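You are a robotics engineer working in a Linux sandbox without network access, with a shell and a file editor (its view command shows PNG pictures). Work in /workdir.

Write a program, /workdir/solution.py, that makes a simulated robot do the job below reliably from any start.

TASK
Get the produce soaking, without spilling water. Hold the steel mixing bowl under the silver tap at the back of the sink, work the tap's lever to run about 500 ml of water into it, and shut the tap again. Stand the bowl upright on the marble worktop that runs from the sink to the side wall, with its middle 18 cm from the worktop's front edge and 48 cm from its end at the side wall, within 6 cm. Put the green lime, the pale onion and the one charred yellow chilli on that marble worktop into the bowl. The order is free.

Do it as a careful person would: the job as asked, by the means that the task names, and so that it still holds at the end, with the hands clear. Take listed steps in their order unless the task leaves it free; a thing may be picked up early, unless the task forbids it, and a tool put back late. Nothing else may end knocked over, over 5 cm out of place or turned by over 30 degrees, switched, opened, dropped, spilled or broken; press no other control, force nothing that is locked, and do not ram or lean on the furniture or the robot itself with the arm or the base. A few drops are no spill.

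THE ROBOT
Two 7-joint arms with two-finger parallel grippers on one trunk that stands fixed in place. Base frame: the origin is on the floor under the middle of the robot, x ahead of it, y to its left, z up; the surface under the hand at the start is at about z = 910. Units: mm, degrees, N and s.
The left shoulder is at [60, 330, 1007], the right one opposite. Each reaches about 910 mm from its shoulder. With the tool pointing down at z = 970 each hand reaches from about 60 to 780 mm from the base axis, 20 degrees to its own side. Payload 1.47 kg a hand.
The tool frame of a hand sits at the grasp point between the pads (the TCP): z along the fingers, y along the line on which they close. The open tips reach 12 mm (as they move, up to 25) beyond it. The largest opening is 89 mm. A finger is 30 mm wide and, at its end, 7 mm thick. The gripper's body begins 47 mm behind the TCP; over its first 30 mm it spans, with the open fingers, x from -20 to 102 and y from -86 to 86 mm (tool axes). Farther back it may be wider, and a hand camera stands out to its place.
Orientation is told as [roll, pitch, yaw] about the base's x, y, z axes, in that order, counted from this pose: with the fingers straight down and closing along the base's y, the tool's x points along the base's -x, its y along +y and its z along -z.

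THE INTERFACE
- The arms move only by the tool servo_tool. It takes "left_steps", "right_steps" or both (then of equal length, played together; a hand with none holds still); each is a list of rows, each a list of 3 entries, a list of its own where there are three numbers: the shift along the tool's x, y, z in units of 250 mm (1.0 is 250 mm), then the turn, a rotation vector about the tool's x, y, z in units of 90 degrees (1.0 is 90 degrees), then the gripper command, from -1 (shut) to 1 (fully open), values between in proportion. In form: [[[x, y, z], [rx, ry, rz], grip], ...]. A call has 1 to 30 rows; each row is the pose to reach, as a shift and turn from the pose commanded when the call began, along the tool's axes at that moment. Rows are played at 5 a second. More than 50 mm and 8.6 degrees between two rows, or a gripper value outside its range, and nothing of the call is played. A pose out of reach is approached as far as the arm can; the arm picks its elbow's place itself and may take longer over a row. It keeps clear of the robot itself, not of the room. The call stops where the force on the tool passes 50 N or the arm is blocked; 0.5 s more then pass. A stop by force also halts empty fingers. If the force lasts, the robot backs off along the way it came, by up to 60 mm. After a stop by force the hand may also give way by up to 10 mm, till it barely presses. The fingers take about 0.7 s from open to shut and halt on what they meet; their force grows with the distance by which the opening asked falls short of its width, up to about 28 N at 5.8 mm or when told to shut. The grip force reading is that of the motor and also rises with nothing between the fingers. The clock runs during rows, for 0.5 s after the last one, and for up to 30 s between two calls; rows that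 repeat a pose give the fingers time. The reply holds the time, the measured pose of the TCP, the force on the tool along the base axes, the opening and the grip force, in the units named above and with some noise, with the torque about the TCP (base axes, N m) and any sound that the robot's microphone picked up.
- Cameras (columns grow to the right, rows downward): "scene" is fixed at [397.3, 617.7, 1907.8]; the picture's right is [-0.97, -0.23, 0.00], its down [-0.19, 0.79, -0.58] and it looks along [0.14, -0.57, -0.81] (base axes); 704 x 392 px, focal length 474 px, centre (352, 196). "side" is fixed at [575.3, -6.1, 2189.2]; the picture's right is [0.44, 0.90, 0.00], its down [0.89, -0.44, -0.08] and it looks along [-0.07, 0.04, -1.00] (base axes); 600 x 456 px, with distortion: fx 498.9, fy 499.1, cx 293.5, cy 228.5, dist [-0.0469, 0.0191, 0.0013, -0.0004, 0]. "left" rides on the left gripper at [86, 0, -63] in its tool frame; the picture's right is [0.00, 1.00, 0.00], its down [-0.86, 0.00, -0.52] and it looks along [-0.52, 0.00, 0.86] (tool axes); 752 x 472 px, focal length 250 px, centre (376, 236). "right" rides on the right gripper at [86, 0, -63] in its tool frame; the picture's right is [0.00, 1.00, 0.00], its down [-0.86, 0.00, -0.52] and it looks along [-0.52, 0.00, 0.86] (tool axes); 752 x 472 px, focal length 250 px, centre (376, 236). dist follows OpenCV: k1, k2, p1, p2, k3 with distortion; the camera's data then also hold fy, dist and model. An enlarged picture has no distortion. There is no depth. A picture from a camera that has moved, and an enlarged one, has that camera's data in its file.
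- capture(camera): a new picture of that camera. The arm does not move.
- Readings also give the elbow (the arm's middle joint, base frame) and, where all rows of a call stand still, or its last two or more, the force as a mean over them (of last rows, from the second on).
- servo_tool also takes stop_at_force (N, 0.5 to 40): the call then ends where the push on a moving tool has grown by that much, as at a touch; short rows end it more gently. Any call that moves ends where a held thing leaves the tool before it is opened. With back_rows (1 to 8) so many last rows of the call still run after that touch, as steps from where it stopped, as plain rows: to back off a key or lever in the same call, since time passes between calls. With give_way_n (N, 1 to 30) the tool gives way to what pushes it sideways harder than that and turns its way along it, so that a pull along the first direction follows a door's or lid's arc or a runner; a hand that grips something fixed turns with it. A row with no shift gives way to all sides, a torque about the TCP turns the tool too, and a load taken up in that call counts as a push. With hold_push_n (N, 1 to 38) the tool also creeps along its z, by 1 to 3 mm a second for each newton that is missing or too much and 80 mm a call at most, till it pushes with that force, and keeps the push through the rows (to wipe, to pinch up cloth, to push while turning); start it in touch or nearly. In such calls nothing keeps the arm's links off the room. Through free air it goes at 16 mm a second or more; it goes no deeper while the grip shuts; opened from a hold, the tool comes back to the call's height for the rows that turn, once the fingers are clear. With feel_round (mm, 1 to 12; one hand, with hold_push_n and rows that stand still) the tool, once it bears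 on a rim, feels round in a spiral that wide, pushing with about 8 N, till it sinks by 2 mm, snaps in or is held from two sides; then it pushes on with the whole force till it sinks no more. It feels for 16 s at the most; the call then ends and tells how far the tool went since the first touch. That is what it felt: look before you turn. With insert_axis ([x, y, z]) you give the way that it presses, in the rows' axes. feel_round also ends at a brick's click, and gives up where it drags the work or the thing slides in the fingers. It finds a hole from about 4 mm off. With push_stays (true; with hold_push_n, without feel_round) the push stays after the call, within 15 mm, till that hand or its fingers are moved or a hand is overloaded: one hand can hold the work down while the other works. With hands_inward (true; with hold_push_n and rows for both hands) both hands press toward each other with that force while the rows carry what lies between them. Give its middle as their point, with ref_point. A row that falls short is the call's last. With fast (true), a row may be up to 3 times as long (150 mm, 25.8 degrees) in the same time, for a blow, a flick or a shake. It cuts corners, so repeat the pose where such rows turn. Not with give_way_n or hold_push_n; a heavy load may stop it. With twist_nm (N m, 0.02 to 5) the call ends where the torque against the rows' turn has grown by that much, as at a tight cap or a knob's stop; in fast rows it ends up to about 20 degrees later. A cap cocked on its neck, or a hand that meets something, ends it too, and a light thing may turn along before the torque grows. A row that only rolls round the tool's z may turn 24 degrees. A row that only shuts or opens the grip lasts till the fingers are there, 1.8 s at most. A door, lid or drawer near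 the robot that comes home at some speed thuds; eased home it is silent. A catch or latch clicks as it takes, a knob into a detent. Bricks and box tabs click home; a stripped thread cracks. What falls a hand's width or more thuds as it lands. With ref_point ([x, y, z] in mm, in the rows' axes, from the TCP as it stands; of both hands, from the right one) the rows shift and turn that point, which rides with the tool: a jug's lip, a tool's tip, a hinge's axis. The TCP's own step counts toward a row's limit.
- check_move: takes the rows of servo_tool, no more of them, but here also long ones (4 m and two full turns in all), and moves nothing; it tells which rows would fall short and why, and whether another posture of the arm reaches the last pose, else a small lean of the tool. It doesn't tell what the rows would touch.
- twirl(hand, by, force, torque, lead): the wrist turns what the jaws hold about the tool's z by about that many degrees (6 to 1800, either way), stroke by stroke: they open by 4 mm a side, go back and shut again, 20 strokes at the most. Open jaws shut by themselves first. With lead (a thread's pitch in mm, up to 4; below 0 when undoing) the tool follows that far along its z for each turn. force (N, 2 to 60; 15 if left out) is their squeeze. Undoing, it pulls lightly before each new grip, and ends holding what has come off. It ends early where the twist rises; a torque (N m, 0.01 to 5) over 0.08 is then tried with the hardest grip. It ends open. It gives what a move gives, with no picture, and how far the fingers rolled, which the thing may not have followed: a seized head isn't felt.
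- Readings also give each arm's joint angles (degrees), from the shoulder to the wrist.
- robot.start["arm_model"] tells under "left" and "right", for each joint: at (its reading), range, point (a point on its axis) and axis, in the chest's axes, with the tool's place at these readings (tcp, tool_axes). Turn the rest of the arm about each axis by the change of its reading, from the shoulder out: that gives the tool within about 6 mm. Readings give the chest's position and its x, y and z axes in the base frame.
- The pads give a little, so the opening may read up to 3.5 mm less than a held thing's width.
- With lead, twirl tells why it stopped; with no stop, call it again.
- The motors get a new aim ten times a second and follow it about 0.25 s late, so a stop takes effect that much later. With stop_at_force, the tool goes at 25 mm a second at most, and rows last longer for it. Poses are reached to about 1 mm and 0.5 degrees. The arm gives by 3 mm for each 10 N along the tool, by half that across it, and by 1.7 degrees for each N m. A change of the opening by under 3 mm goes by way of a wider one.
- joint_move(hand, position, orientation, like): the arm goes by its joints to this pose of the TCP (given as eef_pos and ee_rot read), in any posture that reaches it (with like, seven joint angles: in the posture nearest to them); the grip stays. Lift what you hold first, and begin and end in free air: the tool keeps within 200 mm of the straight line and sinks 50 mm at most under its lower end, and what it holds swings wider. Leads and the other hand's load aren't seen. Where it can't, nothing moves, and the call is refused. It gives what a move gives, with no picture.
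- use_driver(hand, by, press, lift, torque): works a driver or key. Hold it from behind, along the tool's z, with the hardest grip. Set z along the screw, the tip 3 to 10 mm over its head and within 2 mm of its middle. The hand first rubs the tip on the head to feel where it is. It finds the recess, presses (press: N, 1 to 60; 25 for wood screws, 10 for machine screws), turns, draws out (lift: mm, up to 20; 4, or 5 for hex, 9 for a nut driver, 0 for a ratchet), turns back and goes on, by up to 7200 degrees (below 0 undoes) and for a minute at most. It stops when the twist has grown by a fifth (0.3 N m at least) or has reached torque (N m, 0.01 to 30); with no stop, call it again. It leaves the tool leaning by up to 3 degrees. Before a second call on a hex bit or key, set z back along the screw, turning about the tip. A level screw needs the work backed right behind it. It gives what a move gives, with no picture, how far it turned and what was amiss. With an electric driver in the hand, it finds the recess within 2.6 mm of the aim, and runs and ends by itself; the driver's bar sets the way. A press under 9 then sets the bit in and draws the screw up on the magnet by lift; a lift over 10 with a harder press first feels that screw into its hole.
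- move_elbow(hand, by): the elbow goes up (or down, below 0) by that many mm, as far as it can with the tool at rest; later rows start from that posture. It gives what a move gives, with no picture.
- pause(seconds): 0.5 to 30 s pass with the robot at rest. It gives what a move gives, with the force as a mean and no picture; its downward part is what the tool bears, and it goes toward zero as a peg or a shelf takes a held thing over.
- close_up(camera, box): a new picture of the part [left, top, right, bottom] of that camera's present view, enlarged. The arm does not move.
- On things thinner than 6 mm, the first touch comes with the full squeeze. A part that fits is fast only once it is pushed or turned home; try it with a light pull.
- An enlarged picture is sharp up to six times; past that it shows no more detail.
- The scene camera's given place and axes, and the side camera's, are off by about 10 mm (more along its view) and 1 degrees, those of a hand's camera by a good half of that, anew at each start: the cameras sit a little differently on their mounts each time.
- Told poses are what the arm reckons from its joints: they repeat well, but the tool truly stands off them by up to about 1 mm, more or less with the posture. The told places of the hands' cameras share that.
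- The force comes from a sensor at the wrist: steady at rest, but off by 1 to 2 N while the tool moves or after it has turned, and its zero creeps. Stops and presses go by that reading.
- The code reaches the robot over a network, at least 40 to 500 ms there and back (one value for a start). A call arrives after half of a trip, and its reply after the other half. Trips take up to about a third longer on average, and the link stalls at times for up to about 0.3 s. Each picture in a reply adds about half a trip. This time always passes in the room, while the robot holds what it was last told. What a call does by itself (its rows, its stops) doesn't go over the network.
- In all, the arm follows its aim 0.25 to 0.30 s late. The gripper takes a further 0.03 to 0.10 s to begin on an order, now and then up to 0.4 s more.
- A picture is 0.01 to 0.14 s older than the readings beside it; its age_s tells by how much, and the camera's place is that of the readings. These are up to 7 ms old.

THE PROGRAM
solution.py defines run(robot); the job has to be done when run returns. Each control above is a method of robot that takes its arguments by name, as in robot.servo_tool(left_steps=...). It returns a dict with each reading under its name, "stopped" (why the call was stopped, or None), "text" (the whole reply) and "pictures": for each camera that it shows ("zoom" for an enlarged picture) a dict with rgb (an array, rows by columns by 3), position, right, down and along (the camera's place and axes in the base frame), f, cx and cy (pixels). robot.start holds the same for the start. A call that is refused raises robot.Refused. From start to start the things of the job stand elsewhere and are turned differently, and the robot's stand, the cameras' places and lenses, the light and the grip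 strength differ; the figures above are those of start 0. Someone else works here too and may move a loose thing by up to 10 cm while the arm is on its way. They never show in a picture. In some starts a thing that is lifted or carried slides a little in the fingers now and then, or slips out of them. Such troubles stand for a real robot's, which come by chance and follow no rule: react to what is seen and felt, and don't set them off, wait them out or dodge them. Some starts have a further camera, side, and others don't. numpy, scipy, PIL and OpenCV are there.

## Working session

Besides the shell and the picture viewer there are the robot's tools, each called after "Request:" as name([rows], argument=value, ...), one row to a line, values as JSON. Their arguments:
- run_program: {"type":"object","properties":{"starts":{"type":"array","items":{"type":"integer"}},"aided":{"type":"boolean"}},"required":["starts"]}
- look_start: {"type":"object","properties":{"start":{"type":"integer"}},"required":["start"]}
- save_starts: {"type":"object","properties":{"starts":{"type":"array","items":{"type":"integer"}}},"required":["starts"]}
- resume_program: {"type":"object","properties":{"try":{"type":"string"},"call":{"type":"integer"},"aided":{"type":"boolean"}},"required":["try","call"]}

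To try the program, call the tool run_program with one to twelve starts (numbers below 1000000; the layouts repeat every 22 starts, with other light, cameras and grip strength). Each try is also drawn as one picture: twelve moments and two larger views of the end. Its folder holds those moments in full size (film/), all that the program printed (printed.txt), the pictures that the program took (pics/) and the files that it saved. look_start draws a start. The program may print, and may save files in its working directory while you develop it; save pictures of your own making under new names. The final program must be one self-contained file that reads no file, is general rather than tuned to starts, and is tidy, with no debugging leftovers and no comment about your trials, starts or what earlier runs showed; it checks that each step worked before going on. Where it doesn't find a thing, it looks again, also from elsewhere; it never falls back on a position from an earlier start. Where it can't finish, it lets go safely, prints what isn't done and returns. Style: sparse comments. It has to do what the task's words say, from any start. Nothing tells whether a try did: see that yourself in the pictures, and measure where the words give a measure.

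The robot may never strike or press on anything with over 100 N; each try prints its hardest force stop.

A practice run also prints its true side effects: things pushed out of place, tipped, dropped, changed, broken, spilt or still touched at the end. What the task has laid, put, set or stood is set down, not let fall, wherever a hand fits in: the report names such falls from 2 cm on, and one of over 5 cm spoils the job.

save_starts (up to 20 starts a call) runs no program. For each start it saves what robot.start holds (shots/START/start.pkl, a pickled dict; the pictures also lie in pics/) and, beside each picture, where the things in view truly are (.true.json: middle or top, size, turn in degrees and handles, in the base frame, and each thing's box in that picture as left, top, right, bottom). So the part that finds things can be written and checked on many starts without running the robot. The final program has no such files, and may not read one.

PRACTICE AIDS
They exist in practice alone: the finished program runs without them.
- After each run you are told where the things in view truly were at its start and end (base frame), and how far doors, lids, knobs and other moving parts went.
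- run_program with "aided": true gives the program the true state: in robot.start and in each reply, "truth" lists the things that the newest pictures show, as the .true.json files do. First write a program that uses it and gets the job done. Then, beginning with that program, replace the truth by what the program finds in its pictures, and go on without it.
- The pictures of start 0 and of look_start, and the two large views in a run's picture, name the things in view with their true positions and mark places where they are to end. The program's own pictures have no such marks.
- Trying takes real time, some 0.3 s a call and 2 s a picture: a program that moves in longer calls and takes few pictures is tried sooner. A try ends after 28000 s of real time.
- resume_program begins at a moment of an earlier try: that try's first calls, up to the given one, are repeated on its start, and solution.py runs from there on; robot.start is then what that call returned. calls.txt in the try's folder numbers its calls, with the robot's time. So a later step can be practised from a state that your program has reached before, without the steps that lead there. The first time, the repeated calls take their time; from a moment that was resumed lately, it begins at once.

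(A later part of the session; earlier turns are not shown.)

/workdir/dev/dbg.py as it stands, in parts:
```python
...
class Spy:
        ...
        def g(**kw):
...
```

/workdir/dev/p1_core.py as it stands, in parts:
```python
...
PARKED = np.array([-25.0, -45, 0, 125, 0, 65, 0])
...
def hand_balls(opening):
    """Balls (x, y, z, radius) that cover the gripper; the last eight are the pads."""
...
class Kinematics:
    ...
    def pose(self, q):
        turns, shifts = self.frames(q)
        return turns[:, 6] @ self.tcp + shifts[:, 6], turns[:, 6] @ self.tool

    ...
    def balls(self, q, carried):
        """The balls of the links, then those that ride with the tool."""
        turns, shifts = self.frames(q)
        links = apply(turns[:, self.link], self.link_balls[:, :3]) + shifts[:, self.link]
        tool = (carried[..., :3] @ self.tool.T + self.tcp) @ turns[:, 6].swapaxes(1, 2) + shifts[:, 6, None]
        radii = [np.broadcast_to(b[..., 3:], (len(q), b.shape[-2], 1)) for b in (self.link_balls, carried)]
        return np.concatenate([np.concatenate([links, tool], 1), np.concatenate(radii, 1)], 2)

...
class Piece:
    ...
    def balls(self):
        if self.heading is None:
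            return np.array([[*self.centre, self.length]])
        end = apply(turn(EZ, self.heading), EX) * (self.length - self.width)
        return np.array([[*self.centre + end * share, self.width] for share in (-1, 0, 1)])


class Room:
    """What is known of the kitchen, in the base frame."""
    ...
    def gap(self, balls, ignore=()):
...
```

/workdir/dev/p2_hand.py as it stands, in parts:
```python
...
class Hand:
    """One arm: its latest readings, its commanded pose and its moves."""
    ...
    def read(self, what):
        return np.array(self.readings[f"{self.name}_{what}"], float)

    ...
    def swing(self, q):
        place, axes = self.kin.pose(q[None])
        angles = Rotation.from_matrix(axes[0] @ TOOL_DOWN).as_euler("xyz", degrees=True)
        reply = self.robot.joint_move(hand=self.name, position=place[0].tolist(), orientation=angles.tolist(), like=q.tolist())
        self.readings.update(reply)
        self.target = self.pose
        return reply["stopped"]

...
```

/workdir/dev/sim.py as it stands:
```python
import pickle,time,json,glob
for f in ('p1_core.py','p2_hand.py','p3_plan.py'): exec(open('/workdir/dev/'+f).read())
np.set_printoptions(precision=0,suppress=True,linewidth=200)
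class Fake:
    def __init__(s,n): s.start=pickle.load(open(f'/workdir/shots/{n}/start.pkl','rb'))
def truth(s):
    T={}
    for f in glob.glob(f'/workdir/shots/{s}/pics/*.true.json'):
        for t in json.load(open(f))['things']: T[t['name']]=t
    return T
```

Request:
run_program(starts=[0], aided=true)

```text
start 0: the program ran to its end; ended at 377 s after 172 calls; force stops 0; side effects: none; picture: runs/012_start0/film.png
truly, at the start (base frame, mm): steel mixing bowl middle [541.0, -62.0, 972.0], turned 8.0 degrees; sink unit worktop top [585.0, -270.0, 910.0], turned -90.0 degrees; roasted chilli middle [355.0, -305.0, 920.0], turned 103.0 degrees; lime middle [686.0, -413.0, 934.0]; onion middle [708.0, -298.0, 949.0], turned 102.0 degrees
truly, at the end (base frame, mm): steel mixing bowl middle [458.0, -94.0, 972.0], turned 11.0 degrees; sink unit worktop top [585.0, -270.0, 910.0], turned -90.0 degrees; roasted chilli middle [447.0, -57.0, 926.0], turned 175.0 degrees; lime middle [485.0, -122.0, 938.0]; onion middle [421.0, -99.0, 955.0], turned 40.0 degrees; sponge middle [480.0, 650.0, 926.0]; tap spout middle [747.0, 318.0, 1182.0], turned to 0.0 degrees (shut 0.0, open 60.0); dish soap block middle [650.0, 655.0, 928.0], turned -90.0 degrees; soap dish middle [650.0, 655.0, 918.0], turned -90.0 degrees
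truly, parts that move: tap spout turns from 0 (shut) to 60 (open) degrees: 0 at the start, 0 to 0 on the way, 0 at the end; tap lever turns from 0 (shut) to 40 (open) degrees: 0 at the start, 0 to 10.9 on the way, -0 at the end
 T [-0.02, 0.0, -0.01] o 85.5 0.1 q [  84  -34  -13  101  132  -92 -121] dq 165
 #165 joint r t368.8 p [ 345 -209 1566] F [-1.2, -1.2, 1.4] T [-0.15, 0.2, 0.02] o 85.5 0.1 q [ 60 -46   0 111  80 -30 -68] dq 26 the right forearm leant on something, up to 34 N stopped (right hand): the arm was blocked; the commanded pose is now the measured one
TROUBLE a move ended early: stopped (right hand): the arm was blocked; the commanded pose is now the measured one
 #166 servo r t369.9 p [ 344 -208 1566] F [-0.83, 0.27, 0.46] T [-0.03, 0.1, -0.1] o 88.8 0.1 q [ 60 -46   0 111  81 -30 -68] the right forearm leant on something, up to 8 N
view [ 0. -0.  0.] 101 [-21.7 -68.4  14.2 126.4  23.6  77.1 -11.7]
 #167 joint r t371.3 p [ 339 -206 1576] F [-0.9, 0.3, 0.5] T [-0.03, 0.12, -0.11] o 88.8 0.0 q [ 58 -47   0 112  77 -26 -65] dq 103 the right forearm leant on something, up to 22 N stopped (right hand): the arm was blocked; the commanded pose is now the measured one
TROUBLE a move ended early: stopped (right hand): the arm was blocked; the commanded pose is now the measured one
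 #168 servo r t372.4 p [ 339 -206 1576] F [-0.84, 0.22, 0.43] T [-0.02, 0.1, -0.1] o 88.8 0.1 q [ 58 -47   0 112  78 -26 -65] the right forearm leant on something, up to 14 N
view [ 0. -0. -0.] 132 [  1.8 -64.2   8.2 127.9   6.6  71.8  -0.9]
 #169 joint r t373.8 p [ 332 -201 1585] F [-0.7, 0.2, 0.5] T [-0.05, 0.12, -0.1] o 88.8 0.0 q [ 55 -48   1 112  75 -22 -62] dq 93 the right forearm leant on something, up to 21 N stopped (right hand): the arm was blocked; the commanded pose is now the measured one
TROUBLE a move ended early: stopped (right hand): the arm was blocked; the commanded pose is now the measured one
 #170 servo r t374.9 p [ 332 -201 1585] F [-0.72, 0.24, 0.5] T [-0.05, 0.1, -0.09] o 88.8 0.0 q [ 55 -48   1 112  75 -22 -62] the right forearm leant on something, up to 6 N
view [ 0.  0. -0.] 137 [  0.1 -64.4   9.7 127.7   6.7  72.    1.9]
 #171 joint r t376.2 p [ 328 -195 1587] F [-1.0, 0.1, 0.4] T [-0.04, 0.11, -0.11] o 88.8 0.1 q [ 54 -48   1 114  70 -20 -58] dq 92 the right forearm leant on something, up to 32 N stopped (right hand): the arm was blocked; the commanded pose is now the measured one
TROUBLE a move ended early: stopped (right hand): the arm was blocked; the commanded pose is now the measured one
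 #172 servo r t377.4 p [ 329 -195 1587] F [-0.85, 0.29, 0.58] T [-0.05, 0.14, -0.11] o 88.8 0.1 q [ 54 -48   1 114  71 -20 -58] the right forearm leant on something, up to 16 N
```

```bash
cd /workdir; ls runs/012_start0 | head -5; sed -e 's/ T \[[^]]*\]//' -e 's/  */ /g' runs/012_start0/printed.txt | cut -c1-190 | grep -v capture | head -215
```

```text
calls.txt
film
film.png
pics
printed.txt
 #1 joint l t3.5 p [ 384 481 1229] F [0.0, 0.4, 0.1] o 88.8 0.0 q [-24 -45 0 125 0 65 0] dq 0
view [-0. -0. 0.] 82 [ 13.3 -63.2 3.9 128.1 -1.2 71.3 2.3]
 #2 joint r t6.4 p [ 320 -202 1315] F [-0.3, -0.4, 0.0] o 88.8 0.1 q [ 38 -38 -9 98 0 96 -71] dq 0
 #3 joint r t11.2 p [ 313 -249 1275] F [-0.5, -0.6, 0.0] o 88.8 0.0 q [ 49 -34 -4 98 154 -78 -152] dq 154
 #4 joint r t14.7 p [ 341 -227 1578] F [-0.8, -0.7, 0.1] o 88.8 0.0 q [ 28 -50 4 116 72 -4 -77] dq 2
 #5 joint r t17.1 p [ 313 -250 1275] F [-0.4, -0.9, -0.4] o 88.8 0.1 q [ 13 -63 4 128 -1 71 2] dq 0
view [0. 0. 0.] 143 [-12.7 -22.2 8.2 103.3 6.5 56.3 -4.7]
 #7 joint r t19.5 p [ 550 -340 1296] F [-0.4, -0.8, -0.1] o 88.8 0.1 q [-12 -22 7 103 6 56 -5] dq 1
view [-1. 0. 0.] 149 [ 15.8 -11.4 14.2 103. -13.1 47.6 13.2]
 #9 joint r t22.1 p [ 554 -71 1237] F [-0.6, -0.7, -0.1] o 88.8 0.1 q [ 15 -12 15 103 -13 47 13] dq 0
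view [-0. -0. -0.] 89 [ -7.5 -80. -6. 149.3 -5.1 67.1 -3.6]
 #11 joint r t27.1 p [ 291 -400 1175] F [-0.4, -0.9, -0.1] o 88.8 0.0 q [ -60 -48 4 126 -145 -72 128] dq 139
 #12 joint r t34.1 p [ 365 -435 1339] F [-0.8, -0.7, 0.0] o 88.8 0.1 q [ -38 -59 30 132 128 -23 -121] dq 194
 #13 joint r t36.8 p [ 360 -274 1413] F [-0.8, -0.4, 0.4] o 88.8 0.0 q [-15 -69 10 137 59 30 -51] dq 0
 #14 joint r t39.0 p [ 291 -401 1175] F [-0.5, -0.5, 0.0] o 88.8 0.1 q [ -8 -80 -6 149 -5 67 -4] dq 0
view [-0. -0. 0.] 132 [ -7. -10.1 15.6 113.1 -23.8 31.6 19.2]
 #16 joint r t42.5 p [ 640 -262 1186] F [-0.6, -0.4, -0.1] o 88.8 0.0 q [ -7 -10 15 113 -24 32 20] dq 0
fill 8 25 62 [ 15.4 -20.2 -4.1 124.7 17. 62.6 -146.8] [(array([336., 866., 989.]), 65, 5, 36, 31)]
 #18 servo r t48.7 p [ 640 -262 1186] F [-0.62, -0.55, -0.18] o 50.0 0.1 q [ -7 -10 15 113 -24 32 20]
 #19 joint r t52.9 p [ 472 -193 1075] F [-0.2, -0.1, -0.1] o 50.0 0.0 q [ 18 -20 -6 125 16 62 -146] dq 2
 TRUTH 19 steel mixing bowl [457.0, -110.0, 972.0] tilt 0 now None
TROUBLE the bowl isn't where it was
 #21 servo r t55.0 p [ 472 -193 1075] F [-0.18, 0.0, -0.17] o 64.0 0.0 q [ 18 -20 -6 125 16 62 -146]
 #22 servo r t57.5 p [ 457 -221 1154] F [-0.1, 0.0, -0.3] o 64.0 0.0 q [ 15 -23 -7 114 15 76 -146]
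view [ 0. -1. 0.] 133 [ -2.2 -64.5 7.7 127.7 11.5 72.6 -9.1]
 #23 joint r t62.2 p [ 313 -249 1276] F [-0.7, -0.4, 0.0] o 64.0 0.1 q [ 49 -34 -4 98 154 -78 -153] dq 150
 #24 joint r t65.2 p [ 297 -164 1576] F [-0.9, -0.3, 0.0] o 64.0 0.0 q [ 23 -53 11 116 78 3 -84] dq 1
 #25 joint r t67.8 p [ 314 -251 1275] F [-0.6, -0.5, 0.0] o 64.0 0.1 q [ -2 -64 7 128 11 72 -8] dq 0
view [-0. -0. -0.] 129 [ -0.5 -21.9 -0.7 103.4 0.4 56. -0.9]
 #27 joint r t70.2 p [ 550 -340 1295] F [-0.5, -0.4, -0.1] o 64.0 0.1 q [ -1 -22 0 103 1 56 -1] dq 0
view [-0. -0. 1.] 140 [ 34. -10.3 -0.5 101.9 -21.8 49.9 23.8]
 #29 joint r t72.3 p [ 553 -66 1237] F [-0.9, -0.4, 0.0] o 64.0 0.0 q [ 32 -10 1 102 -22 50 24] dq 1
view [ 0. -1. 0.] 99 [-11.5 -79.7 -3.9 149.3 -2. 66.8 -4. ]
 #31 joint r t76.7 p [ 291 -398 1176] F [-0.6, -0.3, 0.3] o 64.0 0.1 q [ -62 -49 5 126 -144 -73 130] dq 142
 #32 joint r t79.3 p [ 276 -397 1545] F [-0.4, -0.7, -0.6] o 64.0 0.1 q [-71 -59 -4 116 -89 -42 99] dq 49
 #33 joint r t81.6 p [ 326 -490 1475] F [-0.5, -0.6, 0.4] o 64.0 0.1 q [-38 -61 1 133 -49 9 55] dq 0
 #34 joint r t83.8 p [ 290 -398 1175] F [-0.4, -0.3, 0.1] o 64.0 0.2 q [-12 -80 -4 150 -2 67 -4] dq 0
view [0. 0. 0.] 146 [ -6.8 -10. 15.5 113. -23.8 31.7 19.1]
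 #36 joint r t87.3 p [ 639 -263 1187] F [-0.5, -0.4, -0.1] o 64.0 0.0 q [ -7 -10 16 113 -24 32 19] dq 0
fill 8 22 57 [ -11.5 -43. 12. 139.2 27.6 73.3 -154.5] [(array([330., 858., 996.]), 73, 6, 46, 41)]
 #38 servo r t92.9 p [ 640 -262 1187] F [-0.53, -0.4, -0.01] o 50.0 0.0 q [ -7 -10 16 113 -24 32 19]
 #39 joint r t97.2 p [ 376 -234 1074] F [0.0, 0.0, -0.2] o 50.0 0.1 q [ -8 -43 10 140 26 72 -153] dq 3
 #41 servo r t98.5 p [ 379 -229 1062] F [-0.3, 0.1, -0.1] o 50.0 0.1 q [ -7 -42 10 141 26 70 -152]
 #43 servo r t99.8 p [ 379 -230 1062] F [-0.31, 0.0, 0.1] o 50.0 0.1 q [ -7 -42 10 141 26 70 -152]
 #44 servo r t103.5 p [ 394 -206 991] F [0.2, 0.0, -0.1] o 50.0 0.0 q [ -6 -37 16 149 31 56 -154]
 #45 servo r t105.1 p [ 394 -207 991] F [0.04, 0.04, -0.15] o 12.5 26.1 q [ -6 -37 16 149 31 56 -154]
 #46 servo r t106.4 p [ 396 -202 1007] F [0.1, -0.2, -3.5] o 12.5 26.5 q [ -4 -39 12 150 35 55 -157]
 TRUTH 46 steel mixing bowl [461.0, -106.0, 1000.0] tilt 5 now None
 #47 servo r t126.5 p [570 182 941] F [0.0, -0.2, -3.5] o 12.8 26.0 q [ 21 39 30 80 -6 41 -119]
 TRUTH 47 steel mixing bowl [605.0, 292.0, 934.0] tilt 5 now None
 #48 servo r t127.4 p [570 182 942] F [0.02, 0.06, -3.35] o 12.8 26.4 q [ 20 39 30 80 -6 41 -119]
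 #49 servo l t128.9 p [ 384 481 1228] F [-0.61, 0.1, -0.05] o 35.5 0.0 q [-24 -45 0 125 0 65 0]
 #50 joint l t132.0 p [ 640 157 1368] F [-0.4, 0.6, -0.3] o 35.5 0.0 q [ 14 -6 4 88 -12 38 -3] dq 2
 #51 joint l t134.7 p [ 780 245 1085] F [-0.3, 0.3, 0.1] o 35.5 0.1 q [ 50 29 -50 93 11 22 11] dq 1
 #53 servo l t135.9 p [ 780 245 1084] F [-0.4, 0.4, 0.1] o 35.5 0.1 q [ 50 29 -50 93 11 21 11]
 #54 servo l t138.9 p [ 820 253 1047] F [0.3, 0.0, 0.2] o 35.5 0.2 q [ 40 37 -42 85 16 20 8]
 #55 servo l t141.2 p [ 820 252 1047] F [-0.09, -0.43, -0.36] o 11.2 28.6 q [ 40 37 -43 84 16 20 8]
 #56 pause r t143.9 p [570 182 941] F [-0.04, 0.13, -3.2] o 12.5 26.7 q [ 20 39 30 80 -6 41 -119]
 #57 servo l t145.4 p [ 809 253 1046] F [12.3, -1.0, -1.1] o 11.2 28.1 q [ 42 34 -43 90 16 16 8]
 TRUTH 57 steel mixing bowl [605.0, 291.0, 930.0] tilt 3 now None
 TRUTH 57 tap lever [822.0, 258.0, 982.0] tilt None now 10.1
 #58 pause r t146.9 p [570 182 941] F [-0.14, 0.21, -3.55] o 12.5 26.8 q [ 21 39 30 80 -6 41 -119]
 TRUTH 58 tap lever [822.0, 258.0, 982.0] tilt None now 10.2
 #59 pause r t148.5 p [570 182 941] F [-0.27, 0.22, -3.88] o 12.5 26.5 q [ 21 39 30 80 -6 42 -119]
 #60 pause r t149.9 p [570 182 940] F [-0.24, 0.11, -4.2] o 12.5 26.6 q [ 21 39 30 80 -6 42 -119]
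 TRUTH 60 tap lever [822.0, 258.0, 982.0] tilt None now 10.3
 #61 pause r t151.3 p [570 182 940] F [-0.15, 0.16, -4.51] o 12.5 26.7 q [ 21 39 30 80 -6 42 -119]
 TRUTH 61 tap lever [822.0, 258.0, 982.0] tilt None now 10.4
 #62 pause r t152.6 p [570 182 940] F [-0.15, 0.13, -4.91] o 12.5 26.2 q [ 21 40 30 80 -6 42 -119]
 #63 pause r t153.9 p [570 182 940] F [-0.06, 0.11, -5.28] o 12.5 26.9 q [ 21 40 30 80 -6 42 -119]
 TRUTH 63 tap lever [822.0, 258.0, 982.0] tilt None now 10.5
 #64 pause r t155.2 p [570 182 940] F [-0.06, 0.11, -5.51] o 12.5 26.9 q [ 21 40 30 80 -6 42 -119]
 #65 pause r t156.5 p [570 182 940] F [-0.02, 0.04, -5.81] o 12.8 26.3 q [ 21 40 29 80 -6 42 -119]
 TRUTH 65 tap lever [822.0, 258.0, 981.0] tilt None now 10.6
 #66 pause r t157.8 p [570 182 940] F [-0.05, 0.03, -6.17] o 13.2 25.7 q [ 21 40 29 79 -6 42 -118]
 #67 pause r t159.1 p [570 182 940] F [-0.04, 0.05, -6.41] o 13.2 25.8 q [ 21 40 29 79 -6 42 -118]
 TRUTH 67 tap lever [821.0, 258.0, 981.0] tilt None now 10.7
 #68 pause r t160.4 p [570 182 940] F [-0.06, 0.03, -6.69] o 13.2 25.9 q [ 21 40 29 79 -6 42 -118]
 #69 pause r t161.7 p [570 182 940] F [-0.07, 0.01, -7.01] o 13.2 25.8 q [ 21 40 29 79 -6 42 -118]
 TRUTH 69 tap lever [821.0, 258.0, 981.0] tilt None now 10.8
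 #70 pause r t163.1 p [570 182 939] F [-0.06, 0.08, -7.38] o 15.2 25.4 q [ 21 40 29 79 -6 42 -118]
 TRUTH 70 steel mixing bowl [604.0, 288.0, 912.0] tilt 4 now None
 #71 pause r t164.4 p [570 182 939] F [-0.18, 0.14, -7.9] o 15.2 25.6 q [ 21 40 29 80 -6 42 -118]
 TRUTH 71 tap lever [821.0, 258.0, 981.0] tilt None now 10.9
 #72 servo l t165.9 p [ 822 252 1047] F [-23.2, -1.0, -0.2] o 11.2 27.7 q [ 39 38 -42 82 16 23 8]
 TRUTH 72 tap lever [825.0, 258.0, 982.0] tilt None now -0.0
 #73 pause r t168.6 p [569 182 940] F [-0.02, 0.09, -8.31] o 15.2 25.6 q [ 21 40 29 80 -6 42 -118]
 #74 pause r t171.3 p [569 182 940] F [-0.05, 0.14, -8.26] o 15.2 25.2 q [ 21 40 29 80 -6 42 -118]
WATER 516.1199999999999
 #75 servo l t172.4 p [ 822 252 1047] F [-6.4, -0.5, -1.8] o 11.2 27.7 q [ 40 38 -42 83 16 22 8]
 #76 servo l t175.4 p [ 822 252 1046] F [-0.24, -0.02, -0.55] o 35.5 0.0 q [ 40 38 -42 84 15 21 8]
 #77 servo l t177.3 p [ 780 245 1083] F [0.5, -0.2, -0.1] o 35.5 0.2 q [ 50 29 -50 93 10 21 12]
 #78 joint l t180.2 p [ 629 69 1395] F [0.3, 0.1, -0.1] o 35.5 0.0 q [ 46 -5 -21 93 10 18 -13] dq 6
 #79 joint l t183.1 p [ 385 481 1228] F [0.0, -0.2, 0.2] o 35.5 0.0 q [-24 -45 0 125 -1 65 1] dq 0
setdown [ 24. 24. 25. 25. 24. -100. -100.]
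 #80 servo r t202.1 p [ 405 -185 1035] F [0.1, 0.2, -8.5] o 15.2 25.0 q [ -6 -37 15 143 36 60 -159]
 TRUTH 80 steel mixing bowl [461.0, -88.0, 1010.0] tilt 3 now None
 #81 servo r t205.1 p [ 404 -188 999] F [-0.5, -0.1, -7.4] o 14.8 25.2 q [ -7 -35 17 148 38 55 -162] stopped in row 11 (right hand): the force on the tool changed by as much as was asked; th
 TRUTH 81 steel mixing bowl [460.0, -91.0, 974.0] tilt 3 now None
 #82 servo r t206.4 p [ 405 -188 1000] F [0.03, 0.26, -3.06] o 18.8 0.7 q [ -7 -35 16 148 38 55 -162]
 #83 servo r t207.7 p [ 405 -188 1000] F [-0.5, -1.07, -1.42] o 31.2 0.6 q [ -6 -35 16 148 38 55 -162]
 TRUTH 83 steel mixing bowl [458.0, -94.0, 973.0] tilt 0 now None
 #84 servo r t210.2 p [ 405 -188 1000] F [-0.32, -0.42, -0.2] o 42.5 0.0 q [ -6 -35 16 148 38 55 -162]
 #85 servo r t211.5 p [ 405 -188 1000] F [-0.15, -0.13, 0.3] o 50.5 0.0 q [ -6 -35 16 148 38 55 -162]
 #86 servo r t215.8 p [ 386 -224 1081] F [0.4, -0.1, -0.4] o 50.5 0.1 q [ -9 -41 9 139 32 72 -160]
view [0. 0. 2.] 127 [ -6.7 -65.2 10.7 127.1 12.8 73.2 -5. ]
 #87 joint r t220.2 p [ 312 -245 1277] F [-0.1, -0.5, 0.2] o 50.5 0.0 q [ 36 -32 3 97 158 -77 -152] dq 150
 #88 joint r t222.7 p [ 321 -283 1596] F [-0.2, -0.4, 0.1] o 50.5 0.0 q [ 58 -46 -1 92 113 -35 -145] dq 67 the right forearm leant on something, up to 17 N stopped (right hand): the arm was 
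TROUBLE a move ended early: stopped (right hand): the arm was blocked (forearm on something outside); the commanded pose is now the measured one
 #89 servo r t224.0 p [ 320 -282 1596] F [-0.45, -0.37, 0.1] o 64.5 0.1 q [ 58 -47 -1 92 113 -35 -145] the right forearm leant on something, up to 7 N
view [-0. -1. -1.] 89 [-24.9 -68. 11.5 126.8 29.2 79.3 -25.2]
 #90 joint r t226.2 p [ 311 -294 1628] F [-0.1, -0.1, 0.3] o 64.5 0.1 q [ 51 -48 -1 95 107 -25 -133] dq 55 the right forearm leant on something, up to 24 N stopped (right hand): the arm was 
TROUBLE a move ended early: stopped (right hand): the arm was blocked; the commanded pose is now the measured one
 #91 servo r t227.5 p [ 311 -294 1627] F [-0.4, -0.2, 0.11] o 78.5 0.0 q [ 51 -48 -1 95 107 -25 -133]
view [ 0. -0. 0.] 120 [-12.2 -66.3 11.7 127.2 17.4 74.3 -9.1]
 #92 joint r t229.2 p [ 307 -292 1632] F [-0.6, -0.4, 0.3] o 78.5 0.0 q [ 51 -48 -1 95 106 -24 -133] dq 75 the right forearm leant on something, up to 20 N stopped (right hand): the arm was 
TROUBLE a move ended early: stopped (right hand): the arm was blocked; the commanded pose is now the measured one
 #93 servo r t230.5 p [ 307 -292 1632] F [-0.56, -0.45, 0.17] o 88.8 0.1 q [ 51 -48 0 95 106 -24 -133] the right forearm leant on something, up to 9 N
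view [1. 0. 1.] 125 [ -8.6 -65.1 9.1 127.3 16.6 73.9 -13.6]
 #94 joint r t233.2 p [ 219 -93 1610] F [-0.1, -0.7, 0.3] o 88.8 0.0 q [ 24 -52 10 105 55 28 -68] dq 1
 #95 joint r t235.2 p [ 313 -250 1275] F [-0.2, -0.7, 0.1] o 88.8 0.0 q [ -8 -65 9 128 16 74 -13] dq 0
 #97 servo r t237.1 p [ 314 -249 1276] F [-0.1, -0.63, 0.17] o 58.8 0.1 q [ -8 -65 9 127 16 74 -13]
pick chilli 37 h,p,l,s 103 0 0 0 [-27.5 -40.2 24.1 137.5 15.1 80.7 65.9] 2670
 #98 joint r t240.5 p [ 356 -304 1032] F [0.2, -0.5, -0.1] o 58.8 0.1 q [-27 -40 24 137 15 81 66] dq 0
 #100 servo r t242.0 p [ 355 -305 1004] F [0.3, -0.4, 0.1] o 58.8 0.1 q [-27 -40 25 142 16 76 66]
 #102 servo r t245.7 p [ 355 -306 937] F [-0.2, -0.1, -0.1] o 58.8 0.1 q [-26 -37 28 151 18 64 66]
 #104 servo r t247.7 p [ 355 -306 937] F [-0.11, -0.05, 0.26] o 30.8 27.5 q [-26 -37 28 151 18 64 66]
 #105 servo r t248.8 p [ 356 -305 949] F [0.1, -0.2, -0.5] o 30.8 28.2 q [-26 -38 27 150 18 67 66]
 TRUTH 105 roasted chilli [355.0, -304.0, 932.0] tilt 6 now None
 #106 servo r t250.8 p [ 355 -305 1032] F [-0.1, 0.0, -0.5] o 30.8 27.9 q [-26 -40 23 138 15 81 66]
 TRUTH 106 roasted chilli [355.0, -304.0, 1014.0] tilt 6 now None
drop chilli 28 [-30.2 26.9 0. ] -6 -3 0 [33.8 -5.1 -2. 99.9 6.6 85. 61.1]
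 #107 joint r t253.3 p [ 384 -254 1122] F [0.0, 0.1, -0.5] o 30.8 28.2 q [ -2 -28 14 117 1 90 70] dq 0
 TRUTH 107 roasted chilli [383.0, -254.0, 1105.0] tilt 6 now None
 #108 joint r t255.1 p [ 429 -69 1107] F [-0.1, 0.0, -0.3] o 30.0 27.7 q [ 34 -5 -2 100 7 85 61] dq 0
 TRUTH 108 roasted chilli [427.0, -66.0, 1091.0] tilt 18 now None
 #110 servo r t257.1 p [ 428 -69 1044] F [0.1, -0.2, -0.2] o 30.0 28.1 q [ 34 -6 -2 111 7 75 60]
 TRUTH 110 roasted chilli [426.0, -67.0, 1027.0] tilt 18 now None
 #111 servo r t261.7 p [429 -69 950] F [0.5, -0.4, 1.7] o 30.0 28.2 q [ 33 -2 -1 123 8 60 58]
 TRUTH 111 roasted chilli [427.0, -68.0, 936.0] tilt 26 now None
 #112 servo r t263.0 p [429 -69 950] F [-0.12, 0.02, 0.28] o 43.5 0.0 q [ 33 -2 -1 123 8 60 58]
 TRUTH 112 roasted chilli [430.0, -68.0, 929.0] tilt 23 now None
 #113 servo r t266.4 p [ 429 -69 1108] F [-0.1, 0.0, -0.2] o 43.5 0.0 q [ 32 -5 0 100 7 85 61]
view [-0. -0. -0.] 55 [ 20.9 -62.4 3.7 127.8 -9.5 72.3 14.7]
 #115 joint r t271.4 p [ 312 -246 1275] F [-0.1, 0.0, 0.0] o 43.5 0.0 q [ -44 -43 17 99 -146 -82 153] dq 153
 #116 joint r t274.4 p [ 311 -104 1577] F [-1.0, 0.1, -0.2] o 43.5 0.0 q [ -2 -52 15 112 -69 1 88] dq 1
 #117 joint r t276.8 p [ 312 -246 1275] F [-0.6, -0.1, 0.2] o 43.5 0.0 q [ 20 -62 4 128 -9 72 14] dq 0
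 #119 servo r t278.7 p [ 312 -246 1275] F [-0.51, -0.03, 0.01] o 75.5 0.1 q [ 20 -62 4 128 -9 72 14]
pick lime 20 h,p,l,s 203 5 1 1 [-31.3 29.6 32.9 71.3 -14.1 78.3 -23.7] 1733
 #120 joint r t282.5 p [ 678 -415 1036] F [0.0, 0.1, -0.3] o 75.5 0.1 q [-30 29 31 71 -13 78 -24] dq 2
 #122 servo r t283.9 p [ 680 -415 1009] F [-0.1, 0.1, 0.5] o 75.5 0.0 q [-30 29 30 76 -13 74 -24]
 #124 servo r t287.7 p [ 685 -414 941] F [0.2, -0.1, 0.0] o 75.5 0.1 q [-30 32 29 83 -14 64 -23]
 #126 servo r t290.2 p [ 685 -414 942] F [-0.21, -0.01, 1.71] o 47.2 25.1 q [-30 32 29 83 -14 64 -23]
 #127 servo r t291.3 p [ 685 -413 953] F [0.4, 0.2, -0.9] o 47.2 25.1 q [-30 31 29 82 -14 66 -23]
 TRUTH 127 lime [686.0, -413.0, 944.0] tilt None now None
 #128 servo r t293.3 p [ 677 -415 1036] F [0.0, 0.0, -0.8] o 47.2 25.1 q [-29 28 29 72 -12 78 -25]
 TRUTH 128 lime [678.0, -416.0, 1027.0] tilt None now None
drop lime 19 [ 21.8 -33.3 0. ] -9 0 10 [ 66.3 -1.1 -35.5 94.9 -9.2 87.6 -78.3]
 #129 joint r t295.9 p [ 585 -261 1099] F [0.8, 0.1, -0.6] o 47.2 24.8 q [ 20 9 -7 86 -13 84 -46] dq 1
 TRUTH 129 lime [586.0, -264.0, 1090.0] tilt None now None
 #130 joint r t297.7 p [ 479 -126 1109] F [0.5, 0.2, -0.5] o 47.2 24.7 q [ 49 -1 -18 95 -9 88 -78] dq 17
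 TRUTH 130 lime [480.0, -127.0, 1099.0] tilt None now None
 #131 joint r t299.4 p [ 425 -74 1116] F [0.4, 0.5, -0.7] o 47.2 25.0 q [ 50 -3 -16 96 1 90 -81] dq 13
 TRUTH 131 lime [424.0, -73.0, 1107.0] tilt None now None
 #132 joint r t300.7 p [ 480 -127 1109] F [0.2, 0.6, -0.7] o 47.2 24.7 q [ 47 -1 -17 95 -8 88 -79] dq 18
 TRUTH 132 lime [480.0, -128.0, 1100.0] tilt None now None
 #133 joint r t302.3 p [ 437 -108 1104] F [0.5, 0.7, -0.7] o 47.2 24.0 q [ 48 -3 -16 96 -1 92 -83] dq 15
 TRUTH 133 lime [436.0, -109.0, 1095.0] tilt None now None
 #134 joint r t304.1 p [ 425 -53 1118] F [0.3, 0.1, -0.9] o 47.2 24.6 q [ 51 1 -12 90 -4 93 -83] dq 18
 TRUTH 134 lime [425.0, -54.0, 1109.0] tilt None now None
 #135 joint r t305.9 p [ 449 -81 1068] F [0.7, 0.2, -0.7] o 47.2 24.3 q [ 59 7 -21 92 -10 94 -84] dq 2
 TRUTH 135 lime [449.0, -84.0, 1059.0] tilt None now None
 #136 joint r t307.1 p [ 479 -127 1108] F [0.6, 0.2, -0.8] o 47.2 24.8 q [ 55 -1 -24 95 -9 88 -78] dq 11
 TRUTH 136 lime [480.0, -128.0, 1099.0] tilt None now None
 #138 servo r t309.1 p [ 480 -126 1043] F [0.6, 0.1, -0.7] o 47.2 24.2 q [ 54 -2 -24 106 -10 77 -77]
 TRUTH 138 lime [480.0, -127.0, 1034.0] tilt None now None
 #139 servo r t313.6 p [ 480 -126 949] F [-0.1, 0.1, -0.1] o 47.2 24.3 q [ 53 2 -23 118 -9 62 -76]
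 TRUTH 139 lime [481.0, -127.0, 940.0] tilt None now None
 #140 servo r t314.9 p [ 480 -126 950] F [-0.1, -0.01, 0.08] o 61.2 0.0 q [ 53 2 -23 118 -9 62 -76]
 TRUTH 140 lime [483.0, -124.0, 938.0] tilt None now None
 #141 servo r t318.3 p [ 479 -126 1109] F [0.0, 0.0, -0.2] o 61.2 0.0 q [ 51 -1 -21 95 -9 88 -79]
view [1. 1. 0.] 53 [ 22.4 -61.4 4.7 127.1 -12.2 73.2 20.6]
 #143 joint r t324.2 p [ 313 -242 1275] F [-0.3, -0.3, 0.1] o 61.2 0.0 q [ -45 -43 19 98 -147 -82 157] dq 154
 #144 joint r t326.9 p [ 316 -58 1554] F [-0.9, -0.1, 0.4] o 61.2 0.1 q [-11 -50 18 110 -79 -14 89] dq 2
 #145 joint r t329.6 p [ 312 -243 1275] F [-0.6, -0.1, 0.5] o 61.2 0.1 q [ 21 -62 5 128 -12 73 20] dq 0
 #147 servo r t331.2 p [ 312 -243 1275] F [-0.4, -0.22, 0.35] o 88.8 0.1 q [ 21 -62 5 127 -11 73 20]
pick onion 59 h,p,l,s 239 0 1 -8 [ -1. 40.8 8.4 46.2 -5.6 92.5 -54.3] 1617
 #148 joint r t334.9 p [ 707 -298 1045] F [-0.2, -0.6, 0.3] o 88.8 0.2 q [ -1 41 9 46 -6 93 -54] dq 0
 #150 servo r t336.4 p [ 707 -298 1018] F [-0.3, -0.3, 0.1] o 88.8 0.0 q [ -2 38 9 55 -6 86 -54]
 #152 servo r t340.1 p [ 708 -298 951] F [0.1, -0.1, 0.0] o 88.8 0.0 q [ -3 38 9 67 -6 75 -53]
 #154 servo r t341.9 p [ 708 -298 951] F [-0.02, 0.02, 0.18] o 73.5 27.4 q [ -3 38 9 67 -6 75 -53]
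 #155 servo r t343.1 p [ 708 -298 963] F [0.1, 0.1, -1.6] o 73.5 27.9 q [ -2 37 9 66 -6 77 -53]
 TRUTH 155 onion [707.0, -298.0, 960.0] tilt 0 now None
 #156 servo r t345.0 p [ 707 -297 1045] F [0.2, 0.1, -1.6] o 73.5 28.2 q [ -1 41 9 46 -6 93 -54]
 TRUTH 156 onion [706.0, -298.0, 1043.0] tilt 0 now None
drop onion 15 [-36.7 -10.2 0. ] -6 2 -12 [-6.7 -5.1 35.5 96.5 4.3 93.7 27.6]
 #157 joint r t347.9 p [ 421 -104 1113] F [0.0, -0.1, -1.5] o 72.5 26.4 q [-2 -5 31 96 4 94 28] dq 4
 TRUTH 157 onion [420.0, -105.0, 1108.0] tilt 7 now None
 #159 servo r t350.5 p [ 422 -103 1047] F [0.2, -0.1, -1.6] o 71.2 27.5 q [ -2 -6 31 108 5 83 27]
 TRUTH 159 onion [418.0, -104.0, 1040.0] tilt 8 now None
 #160 servo r t354.9 p [ 422 -103 967] F [0.0, 0.1, -0.7] o 71.2 27.5 q [ -1 -4 31 119 4 70 28] stopped in row 3 (right hand): the force on the tool changed by as much as was asked; the comm
 TRUTH 160 roasted chilli [442.0, -62.0, 927.0] tilt 18 now None
 TRUTH 160 onion [419.0, -105.0, 960.0] tilt 9 now None
 #161 servo r t356.6 p [ 422 -103 966] F [-0.09, 0.11, -0.06] o 85.5 0.0 q [ -1 -4 31 119 4 70 28]
 TRUTH 161 roasted chilli [447.0, -56.0, 926.0] tilt 14 now None
 TRUTH 161 onion [422.0, -98.0, 956.0] tilt 14 now None
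 #162 servo r t359.7 p [ 421 -104 1113] F [-0.2, 0.0, -0.1] o 85.5 0.1 q [-1 -5 30 97 4 94 28]
view [ 0. -0. -0.] 57 [ 21.3 -61.3 5.6 127.1 -12.2 73.3 22.6]
 #164 joint r t366.0 p [ 312 -242 1275] F [-0.5, 0.1, 0.4] o 85.5 0.1 q [ 84 -34 -13 101 132 -92 -121] dq 165
 #165 joint r t368.8 p [ 345 -209 1566] F [-1.2, -1.2, 1.4] o 85.5 0.1 q [ 60 -46 0 111 80 -30 -68] dq 26 the right forearm leant on something, up to 34 N stopped (right hand): the arm was b
TROUBLE a move ended early: stopped (right hand): the arm was blocked; the commanded pose is now the measured one
 #166 servo r t369.9 p [ 344 -208 1566] F [-0.83, 0.27, 0.46] o 88.8 0.1 q [ 60 -46 0 111 81 -30 -68] the right forearm leant on something, up to 8 N
view [ 0. -0. 0.] 101 [-21.7 -68.4 14.2 126.4 23.6 77.1 -11.7]
 #167 joint r t371.3 p [ 339 -206 1576] F [-0.9, 0.3, 0.5] o 88.8 0.0 q [ 58 -47 0 112 77 -26 -65] dq 103 the right forearm leant on something, up to 22 N stopped (right hand): the arm was b
TROUBLE a move ended early: stopped (right hand): the arm was blocked; the commanded pose is now the measured one
```

View /workdir/runs/012_start0/film.png

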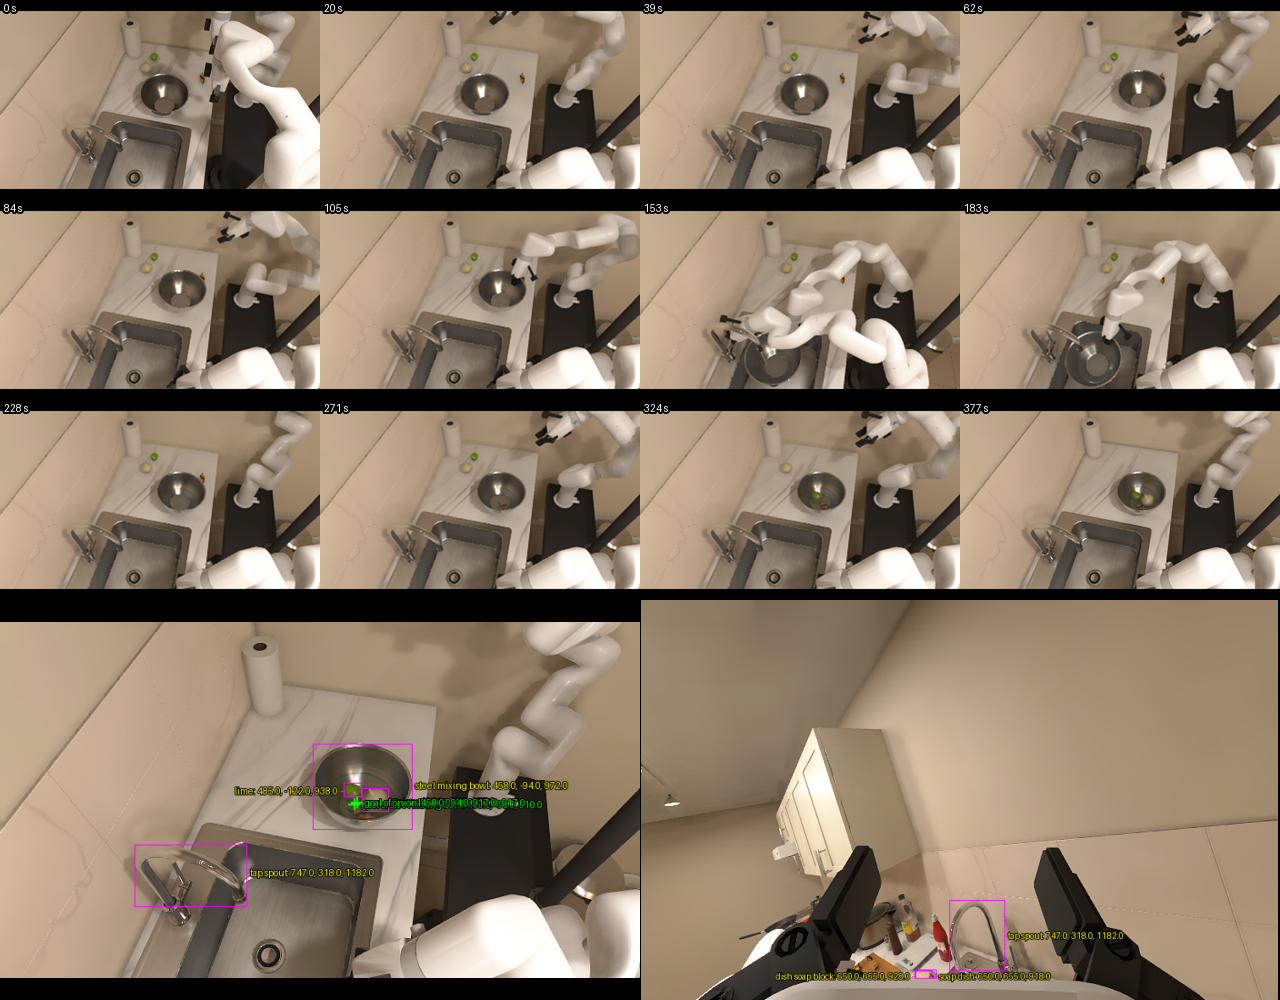

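```bash
cd /workdir/dev && cat > t11.py <<'E'
exec(open('sim.py').read())
r=Fake(0);R=Hand(r,'right',dict(r.start));room=Room([270,-570])
q=np.array([[58,-46,-1,92,113,-35,-145],[51,-48,-1,95,107,-25,-133],[60,-46,0,111,80,-30,-68],[58,-47,0,112,77,-26,-65],[55,-48,1,112,75,-22,-62],[54,-48,1,114,70,-20,-58],[49,-34,-4,98,154,-78,-152],[84,-34,-13,101,132,-92,-121.]])
b=R.kin.balls(q,hand_balls(80)); g=room.gap(b)
for i in range(len(q)): k=g[i].argmin(); print(g[i,k],k,b[i,k])
print(R.kin.range.T)
for a,b in (([38,-38,-9,98,0,96,-71],[13,-63,4,128,-1,71,2]),([38,-38,-9,98,0,96,-71],[49,-34,-4,98,154,-78,-152])):
    print(R.kin.pose(np.linspace(a,b,7))[0].T)
E
python3 t11.py; grep -n "joint_move" ../runs/012_start0/calls.txt | head -5 | cut -c1-400
cat > e6.py <<'E'

def run(robot):
    robot=Spy(robot); rd=dict(robot.start); L=Hand(robot,'left',rd); R=Hand(robot,'right',rd)
    L.swing(PARKED)
    A=np.array([0,-20,0,103,0,56,0.])
    R.swing(A)
    for B in ([0,-50,0,128,0,71,0],[0,-57,0,128,0,71,0],[0,-63,0,128,0,71,0],[0,-63,0,140,0,85,0],[0,-75,0,140,0,71,0]):
        R.swing(np.array(B,float)); print(rd['text'][-300:] if abs(R.q-B).max()>10 else ''); R.swing(A)
E
cat p1_core.py p2_hand.py p3_plan.py dbg.py e6.py > ../solution.py
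```

```text
11.03235804754047 11 [  20. -512. 1247.   47.]
10.789384040125015 11 [  -7. -512. 1241.   47.]
10.86543666546504 11 [  26. -512. 1248.   47.]
8.60765900298179 11 [  18. -514. 1245.   47.]
8.806888542484103 11 [   6. -514. 1243.   47.]
9.786307221329935 11 [   2. -513. 1243.   47.]
56.2497249841382 11 [  28. -467. 1277.   47.]
49.50467980886924 7 [  45. -474. 1223.   46.]
[[-175. -116. -175.   -3. -175.  -95. -175.]
 [ 175.  118.  175.  181.  175.  178.  175.]]
[[ 324.  322.  320.  318.  316.  315.  315.]
 [-206. -214. -222. -229. -235. -242. -249.]
 [1311. 1308. 1303. 1298. 1292. 1285. 1276.]]
[[ 324.  333.  345.  390.  439.  424.  312.]
 [-206.  -92.  -89. -168. -246. -269. -248.]
 [1311. 1438. 1573. 1627. 1556. 1407. 1276.]]
1:1 3.5 s joint_move
2:2 6.4 s joint_move
3:3 11.2 s joint_move
4:4 14.7 s joint_move
5:5 17.1 s joint_move
```

Request:
run_program(starts=[1,0], aided=true)

```text
start 1: the program ran to its end; ended at 38 s after 12 calls; force stops 0; side effects: none; picture: runs/013_start1/film.png
truly, at the start (base frame, mm): steel mixing bowl middle [573.0, -246.0, 972.0], turned -92.0 degrees; sink unit worktop top [685.0, -320.0, 910.0], turned -90.0 degrees; roasted chilli middle [534.0, -562.0, 920.0], turned 76.0 degrees; lime middle [699.0, -491.0, 934.0]; onion middle [886.0, -274.0, 949.0], turned 88.0 degrees
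truly, at the end (base frame, mm): steel mixing bowl middle [573.0, -246.0, 972.0], turned -92.0 degrees; sink unit worktop top [685.0, -320.0, 910.0], turned -90.0 degrees; roasted chilli middle [534.0, -562.0, 920.0], turned 76.0 degrees; lime middle [699.0, -491.0, 934.0]; onion middle [886.0, -274.0, 949.0], turned 88.0 degrees; sponge middle [580.0, 600.0, 926.0]
 #1 joint l t3.9 p [ 383  481 1229] F [0.6, -1.5, -1.5] T [0.28, -0.04, 0.16] o 88.8 0.1 q [-24 -45  -1 125   0  65   1] dq 0
 #2 joint r t7.7 p [ 559 -330 1283] F [0.1, 0.1, 0.0] T [-0.01, 0.01, -0.03] o 88.8 0.1 q [  1 -20   0 103   0  56   1] dq 0
 #3 joint r t9.6 p [ 380 -330 1210] F [0.0, -0.3, 0.1] T [0.02, 0.01, 0.01] o 88.8 0.1 q [  1 -50   0 128  -1  71   1] dq 0

 #4 joint r t12.1 p [ 558 -330 1283] F [-0.3, 0.3, -0.3] T [-0.03, -0.06, -0.03] o 88.8 0.0 q [  1 -20   0 103   0  56   0] dq 0
 #5 joint r t14.1 p [ 352 -330 1247] F [-0.1, 0.1, 0.0] T [-0.02, 0.01, -0.01] o 88.8 0.0 q [  0 -58   0 129   0  70   1] dq 0

 #6 joint r t15.9 p [ 558 -330 1282] F [0.0, -0.2, -0.1] T [0.01, -0.04, 0.0] o 88.8 0.0 q [  0 -20   0 103   0  57   0] dq 0
 #7 joint r t21.2 p [ 327 -330 1277] F [-0.3, -0.1, -0.2] T [0.01, -0.06, 0.0] o 88.8 0.1 q [ -55  -38   13   99 -144  -83  144] dq 153
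-0.1, -0.2]
right_wrist_torque: [0.01, -0.06, 0.0]
right_opening: 88.8
right_finger_force: 0.1
right_joint angles: [-55.4, -38.0, 12.7, 99.3, -143.5, -82.6, 143.9]
right_elbow: [-10.2, -207.8, 1269.0]
chest position: [-0.0, 0.0, 1007.0]
chest axes: [[1.0, 0.0, 0.0], [0.0, 1.0, 0.0], [0.0, 0.0, 1.0]]
 #8 joint r t25.6 p [ 559 -330 1282] F [-0.2, -0.3, 0.1] T [0.02, -0.03, 0.03] o 88.8 0.1 q [  2 -20  -1 103  -1  56   0] dq 1
 #9 joint r t27.6 p [ 288 -330 1128] F [-0.1, 0.3, -0.3] T [-0.05, -0.02, -0.02] o 88.8 0.0 q [  0 -63   0 140   0  85   0] dq 0

 #10 joint r t29.7 p [ 559 -330 1283] F [0.2, 0.1, 0.3] T [0.0, 0.03, -0.01] o 88.8 0.0 q [  0 -20   0 103   0  56   0] dq 0
 #11 joint r t34.0 p [ 295 -330 1224] F [-0.3, -0.1, 0.2] T [0.02, -0.02, 0.02] o 88.8 0.1 q [ -56  -48    8  116 -142  -81  136] dq 151
-0.1, 0.2]
right_wrist_torque: [0.02, -0.02, 0.02]
right_opening: 88.8
right_finger_force: 0.1
right_joint angles: [-56.2, -48.4, 8.1, 116.2, -141.7, -80.7, 135.5]
right_elbow: [-36.0, -173.1, 1241.1]
chest position: [-0.0, 0.0, 1007.0]
chest axes: [[1.0, 0.0, 0.0], [0.0, 1.0, 0.0], [0.0, 0.0, 1.0]]
 #12 joint r t38.2 p [ 559 -330 1283] F [-0.1, -0.1, -0.4] T [0.0, -0.05, -0.01] o 88.8 0.2 q [  1 -20   0 103   0  56   0] dq 0

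start 0: the program ran to its end; ended at 37 s after 12 calls; force stops 0; side effects: none; picture: runs/013_start0/film.png
truly, at the start (base frame, mm): steel mixing bowl middle [541.0, -62.0, 972.0], turned 8.0 degrees; sink unit worktop top [585.0, -270.0, 910.0], turned -90.0 degrees; roasted chilli middle [355.0, -305.0, 920.0], turned 103.0 degrees; lime middle [686.0, -413.0, 934.0]; onion middle [708.0, -298.0, 949.0], turned 102.0 degrees
truly, at the end (base frame, mm): steel mixing bowl middle [541.0, -62.0, 972.0], turned 8.0 degrees; sink unit worktop top [585.0, -270.0, 910.0], turned -90.0 degrees; roasted chilli middle [355.0, -305.0, 920.0], turned 103.0 degrees; lime middle [686.0, -413.0, 934.0]; onion middle [708.0, -298.0, 949.0], turned 102.0 degrees; sponge middle [480.0, 650.0, 926.0]; kitchen roll middle [839.0, -450.0, 1025.0], turned -90.0 degrees; tap spout middle [747.0, 318.0, 1182.0], turned to 0.0 degrees (shut 0.0, open 60.0); dish soap block middle [650.0, 655.0, 928.0], turned -90.0 degrees; soap dish middle [650.0, 655.0, 918.0], turned -90.0 degrees
truly, parts that move: tap spout turns from 0 (shut) to 60 (open) degrees: 0 at the start, 0 to 0 on the way, 0 at the end
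 #1 joint l t3.5 p [ 384  481 1229] F [-0.1, 0.1, 0.1] T [-0.01, -0.02, -0.06] o 88.8 0.0 q [-25 -45   0 125   0  65   0] dq 0
 #2 joint r t7.3 p [ 559 -330 1283] F [-0.5, -0.6, 0.2] T [0.08, -0.04, 0.06] o 88.8 0.0 q [  0 -20   0 103   0  56   0] dq 0
 #3 joint r t9.0 p [ 380 -330 1210] F [-0.8, -0.5, 0.2] T [0.07, -0.07, 0.04] o 88.8 0.1 q [  0 -50   0 128   0  71   0] dq 0

 #4 joint r t10.6 p [ 559 -330 1282] F [-0.8, -0.6, -0.4] T [0.07, -0.16, 0.08] o 88.8 0.1 q [  0 -20   0 103   0  56   0] dq 0
 #5 joint r t12.2 p [ 353 -330 1247] F [-0.9, -0.7, -0.5] T [0.1, -0.14, 0.09] o 88.8 0.1 q [  0 -57   0 128   0  71   0] dq 0

 #6 joint r t14.6 p [ 558 -331 1283] F [-0.3, -0.7, 0.0] T [0.09, -0.03, 0.08] o 88.8 0.0 q [  0 -20   0 103   0  56   0] dq 0
 #7 joint r t19.6 p [ 327 -330 1277] F [-0.6, -0.7, -0.1] T [0.09, -0.07, 0.09] o 88.8 0.0 q [ -55  -38   13   99 -144  -83  144] dq 153
-0.7, -0.1]
right_wrist_torque: [0.09, -0.07, 0.09]
right_opening: 88.8
right_finger_force: 0.0
right_joint angles: [-55.2, -37.8, 12.8, 99.1, -143.8, -82.7, 144.3]
right_elbow: [-10.0, -208.9, 1270.0]
chest position: [0.1, 0.1, 1007.0]
chest axes: [[1.0, 0.0, 0.0], [0.0, 1.0, 0.0], [0.0, 0.0, 1.0]]
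 #8 joint r t23.7 p [ 559 -329 1283] F [-0.9, -0.9, 0.0] T [0.11, -0.09, 0.11] o 88.8 0.0 q [  0 -20   0 103   0  56   0] dq 0
 #9 joint r t25.5 p [ 288 -330 1128] F [-0.2, -0.7, 0.2] T [0.12, -0.02, 0.06] o 88.8 0.0 q [  0 -63   0 140   0  85   0] dq 0

 #10 joint r t28.0 p [ 558 -330 1283] F [-0.5, -0.7, 0.2] T [0.1, -0.03, 0.09] o 88.8 0.1 q [  0 -20   0 103   0  56   0] dq 0
 #11 joint r t32.9 p [ 295 -330 1224] F [-0.5, -0.9, -0.1] T [0.11, -0.06, 0.12] o 88.8 0.0 q [  39  -46   -6  114  152  -75 -148] dq 152
-0.9, -0.1]
right_wrist_torque: [0.11, -0.06, 0.12]
right_opening: 88.8
right_finger_force: 0.0
right_joint angles: [39.4, -46.5, -5.6, 114.3, 152.1, -74.6, -147.7]
right_elbow: [-73.0, -446.1, 1246.9]
chest position: [0.1, 0.1, 1007.0]
chest axes: [[1.0, 0.0, 0.0], [0.0, 1.0, 0.0], [0.0, 0.0, 1.0]]
 #12 joint r t37.0 p [ 560 -330 1282] F [-0.5, -0.8, 0.0] T [0.09, -0.05, 0.1] o 88.8 0.1 q [  0 -20   0 103   0  56   0] dq 0
```

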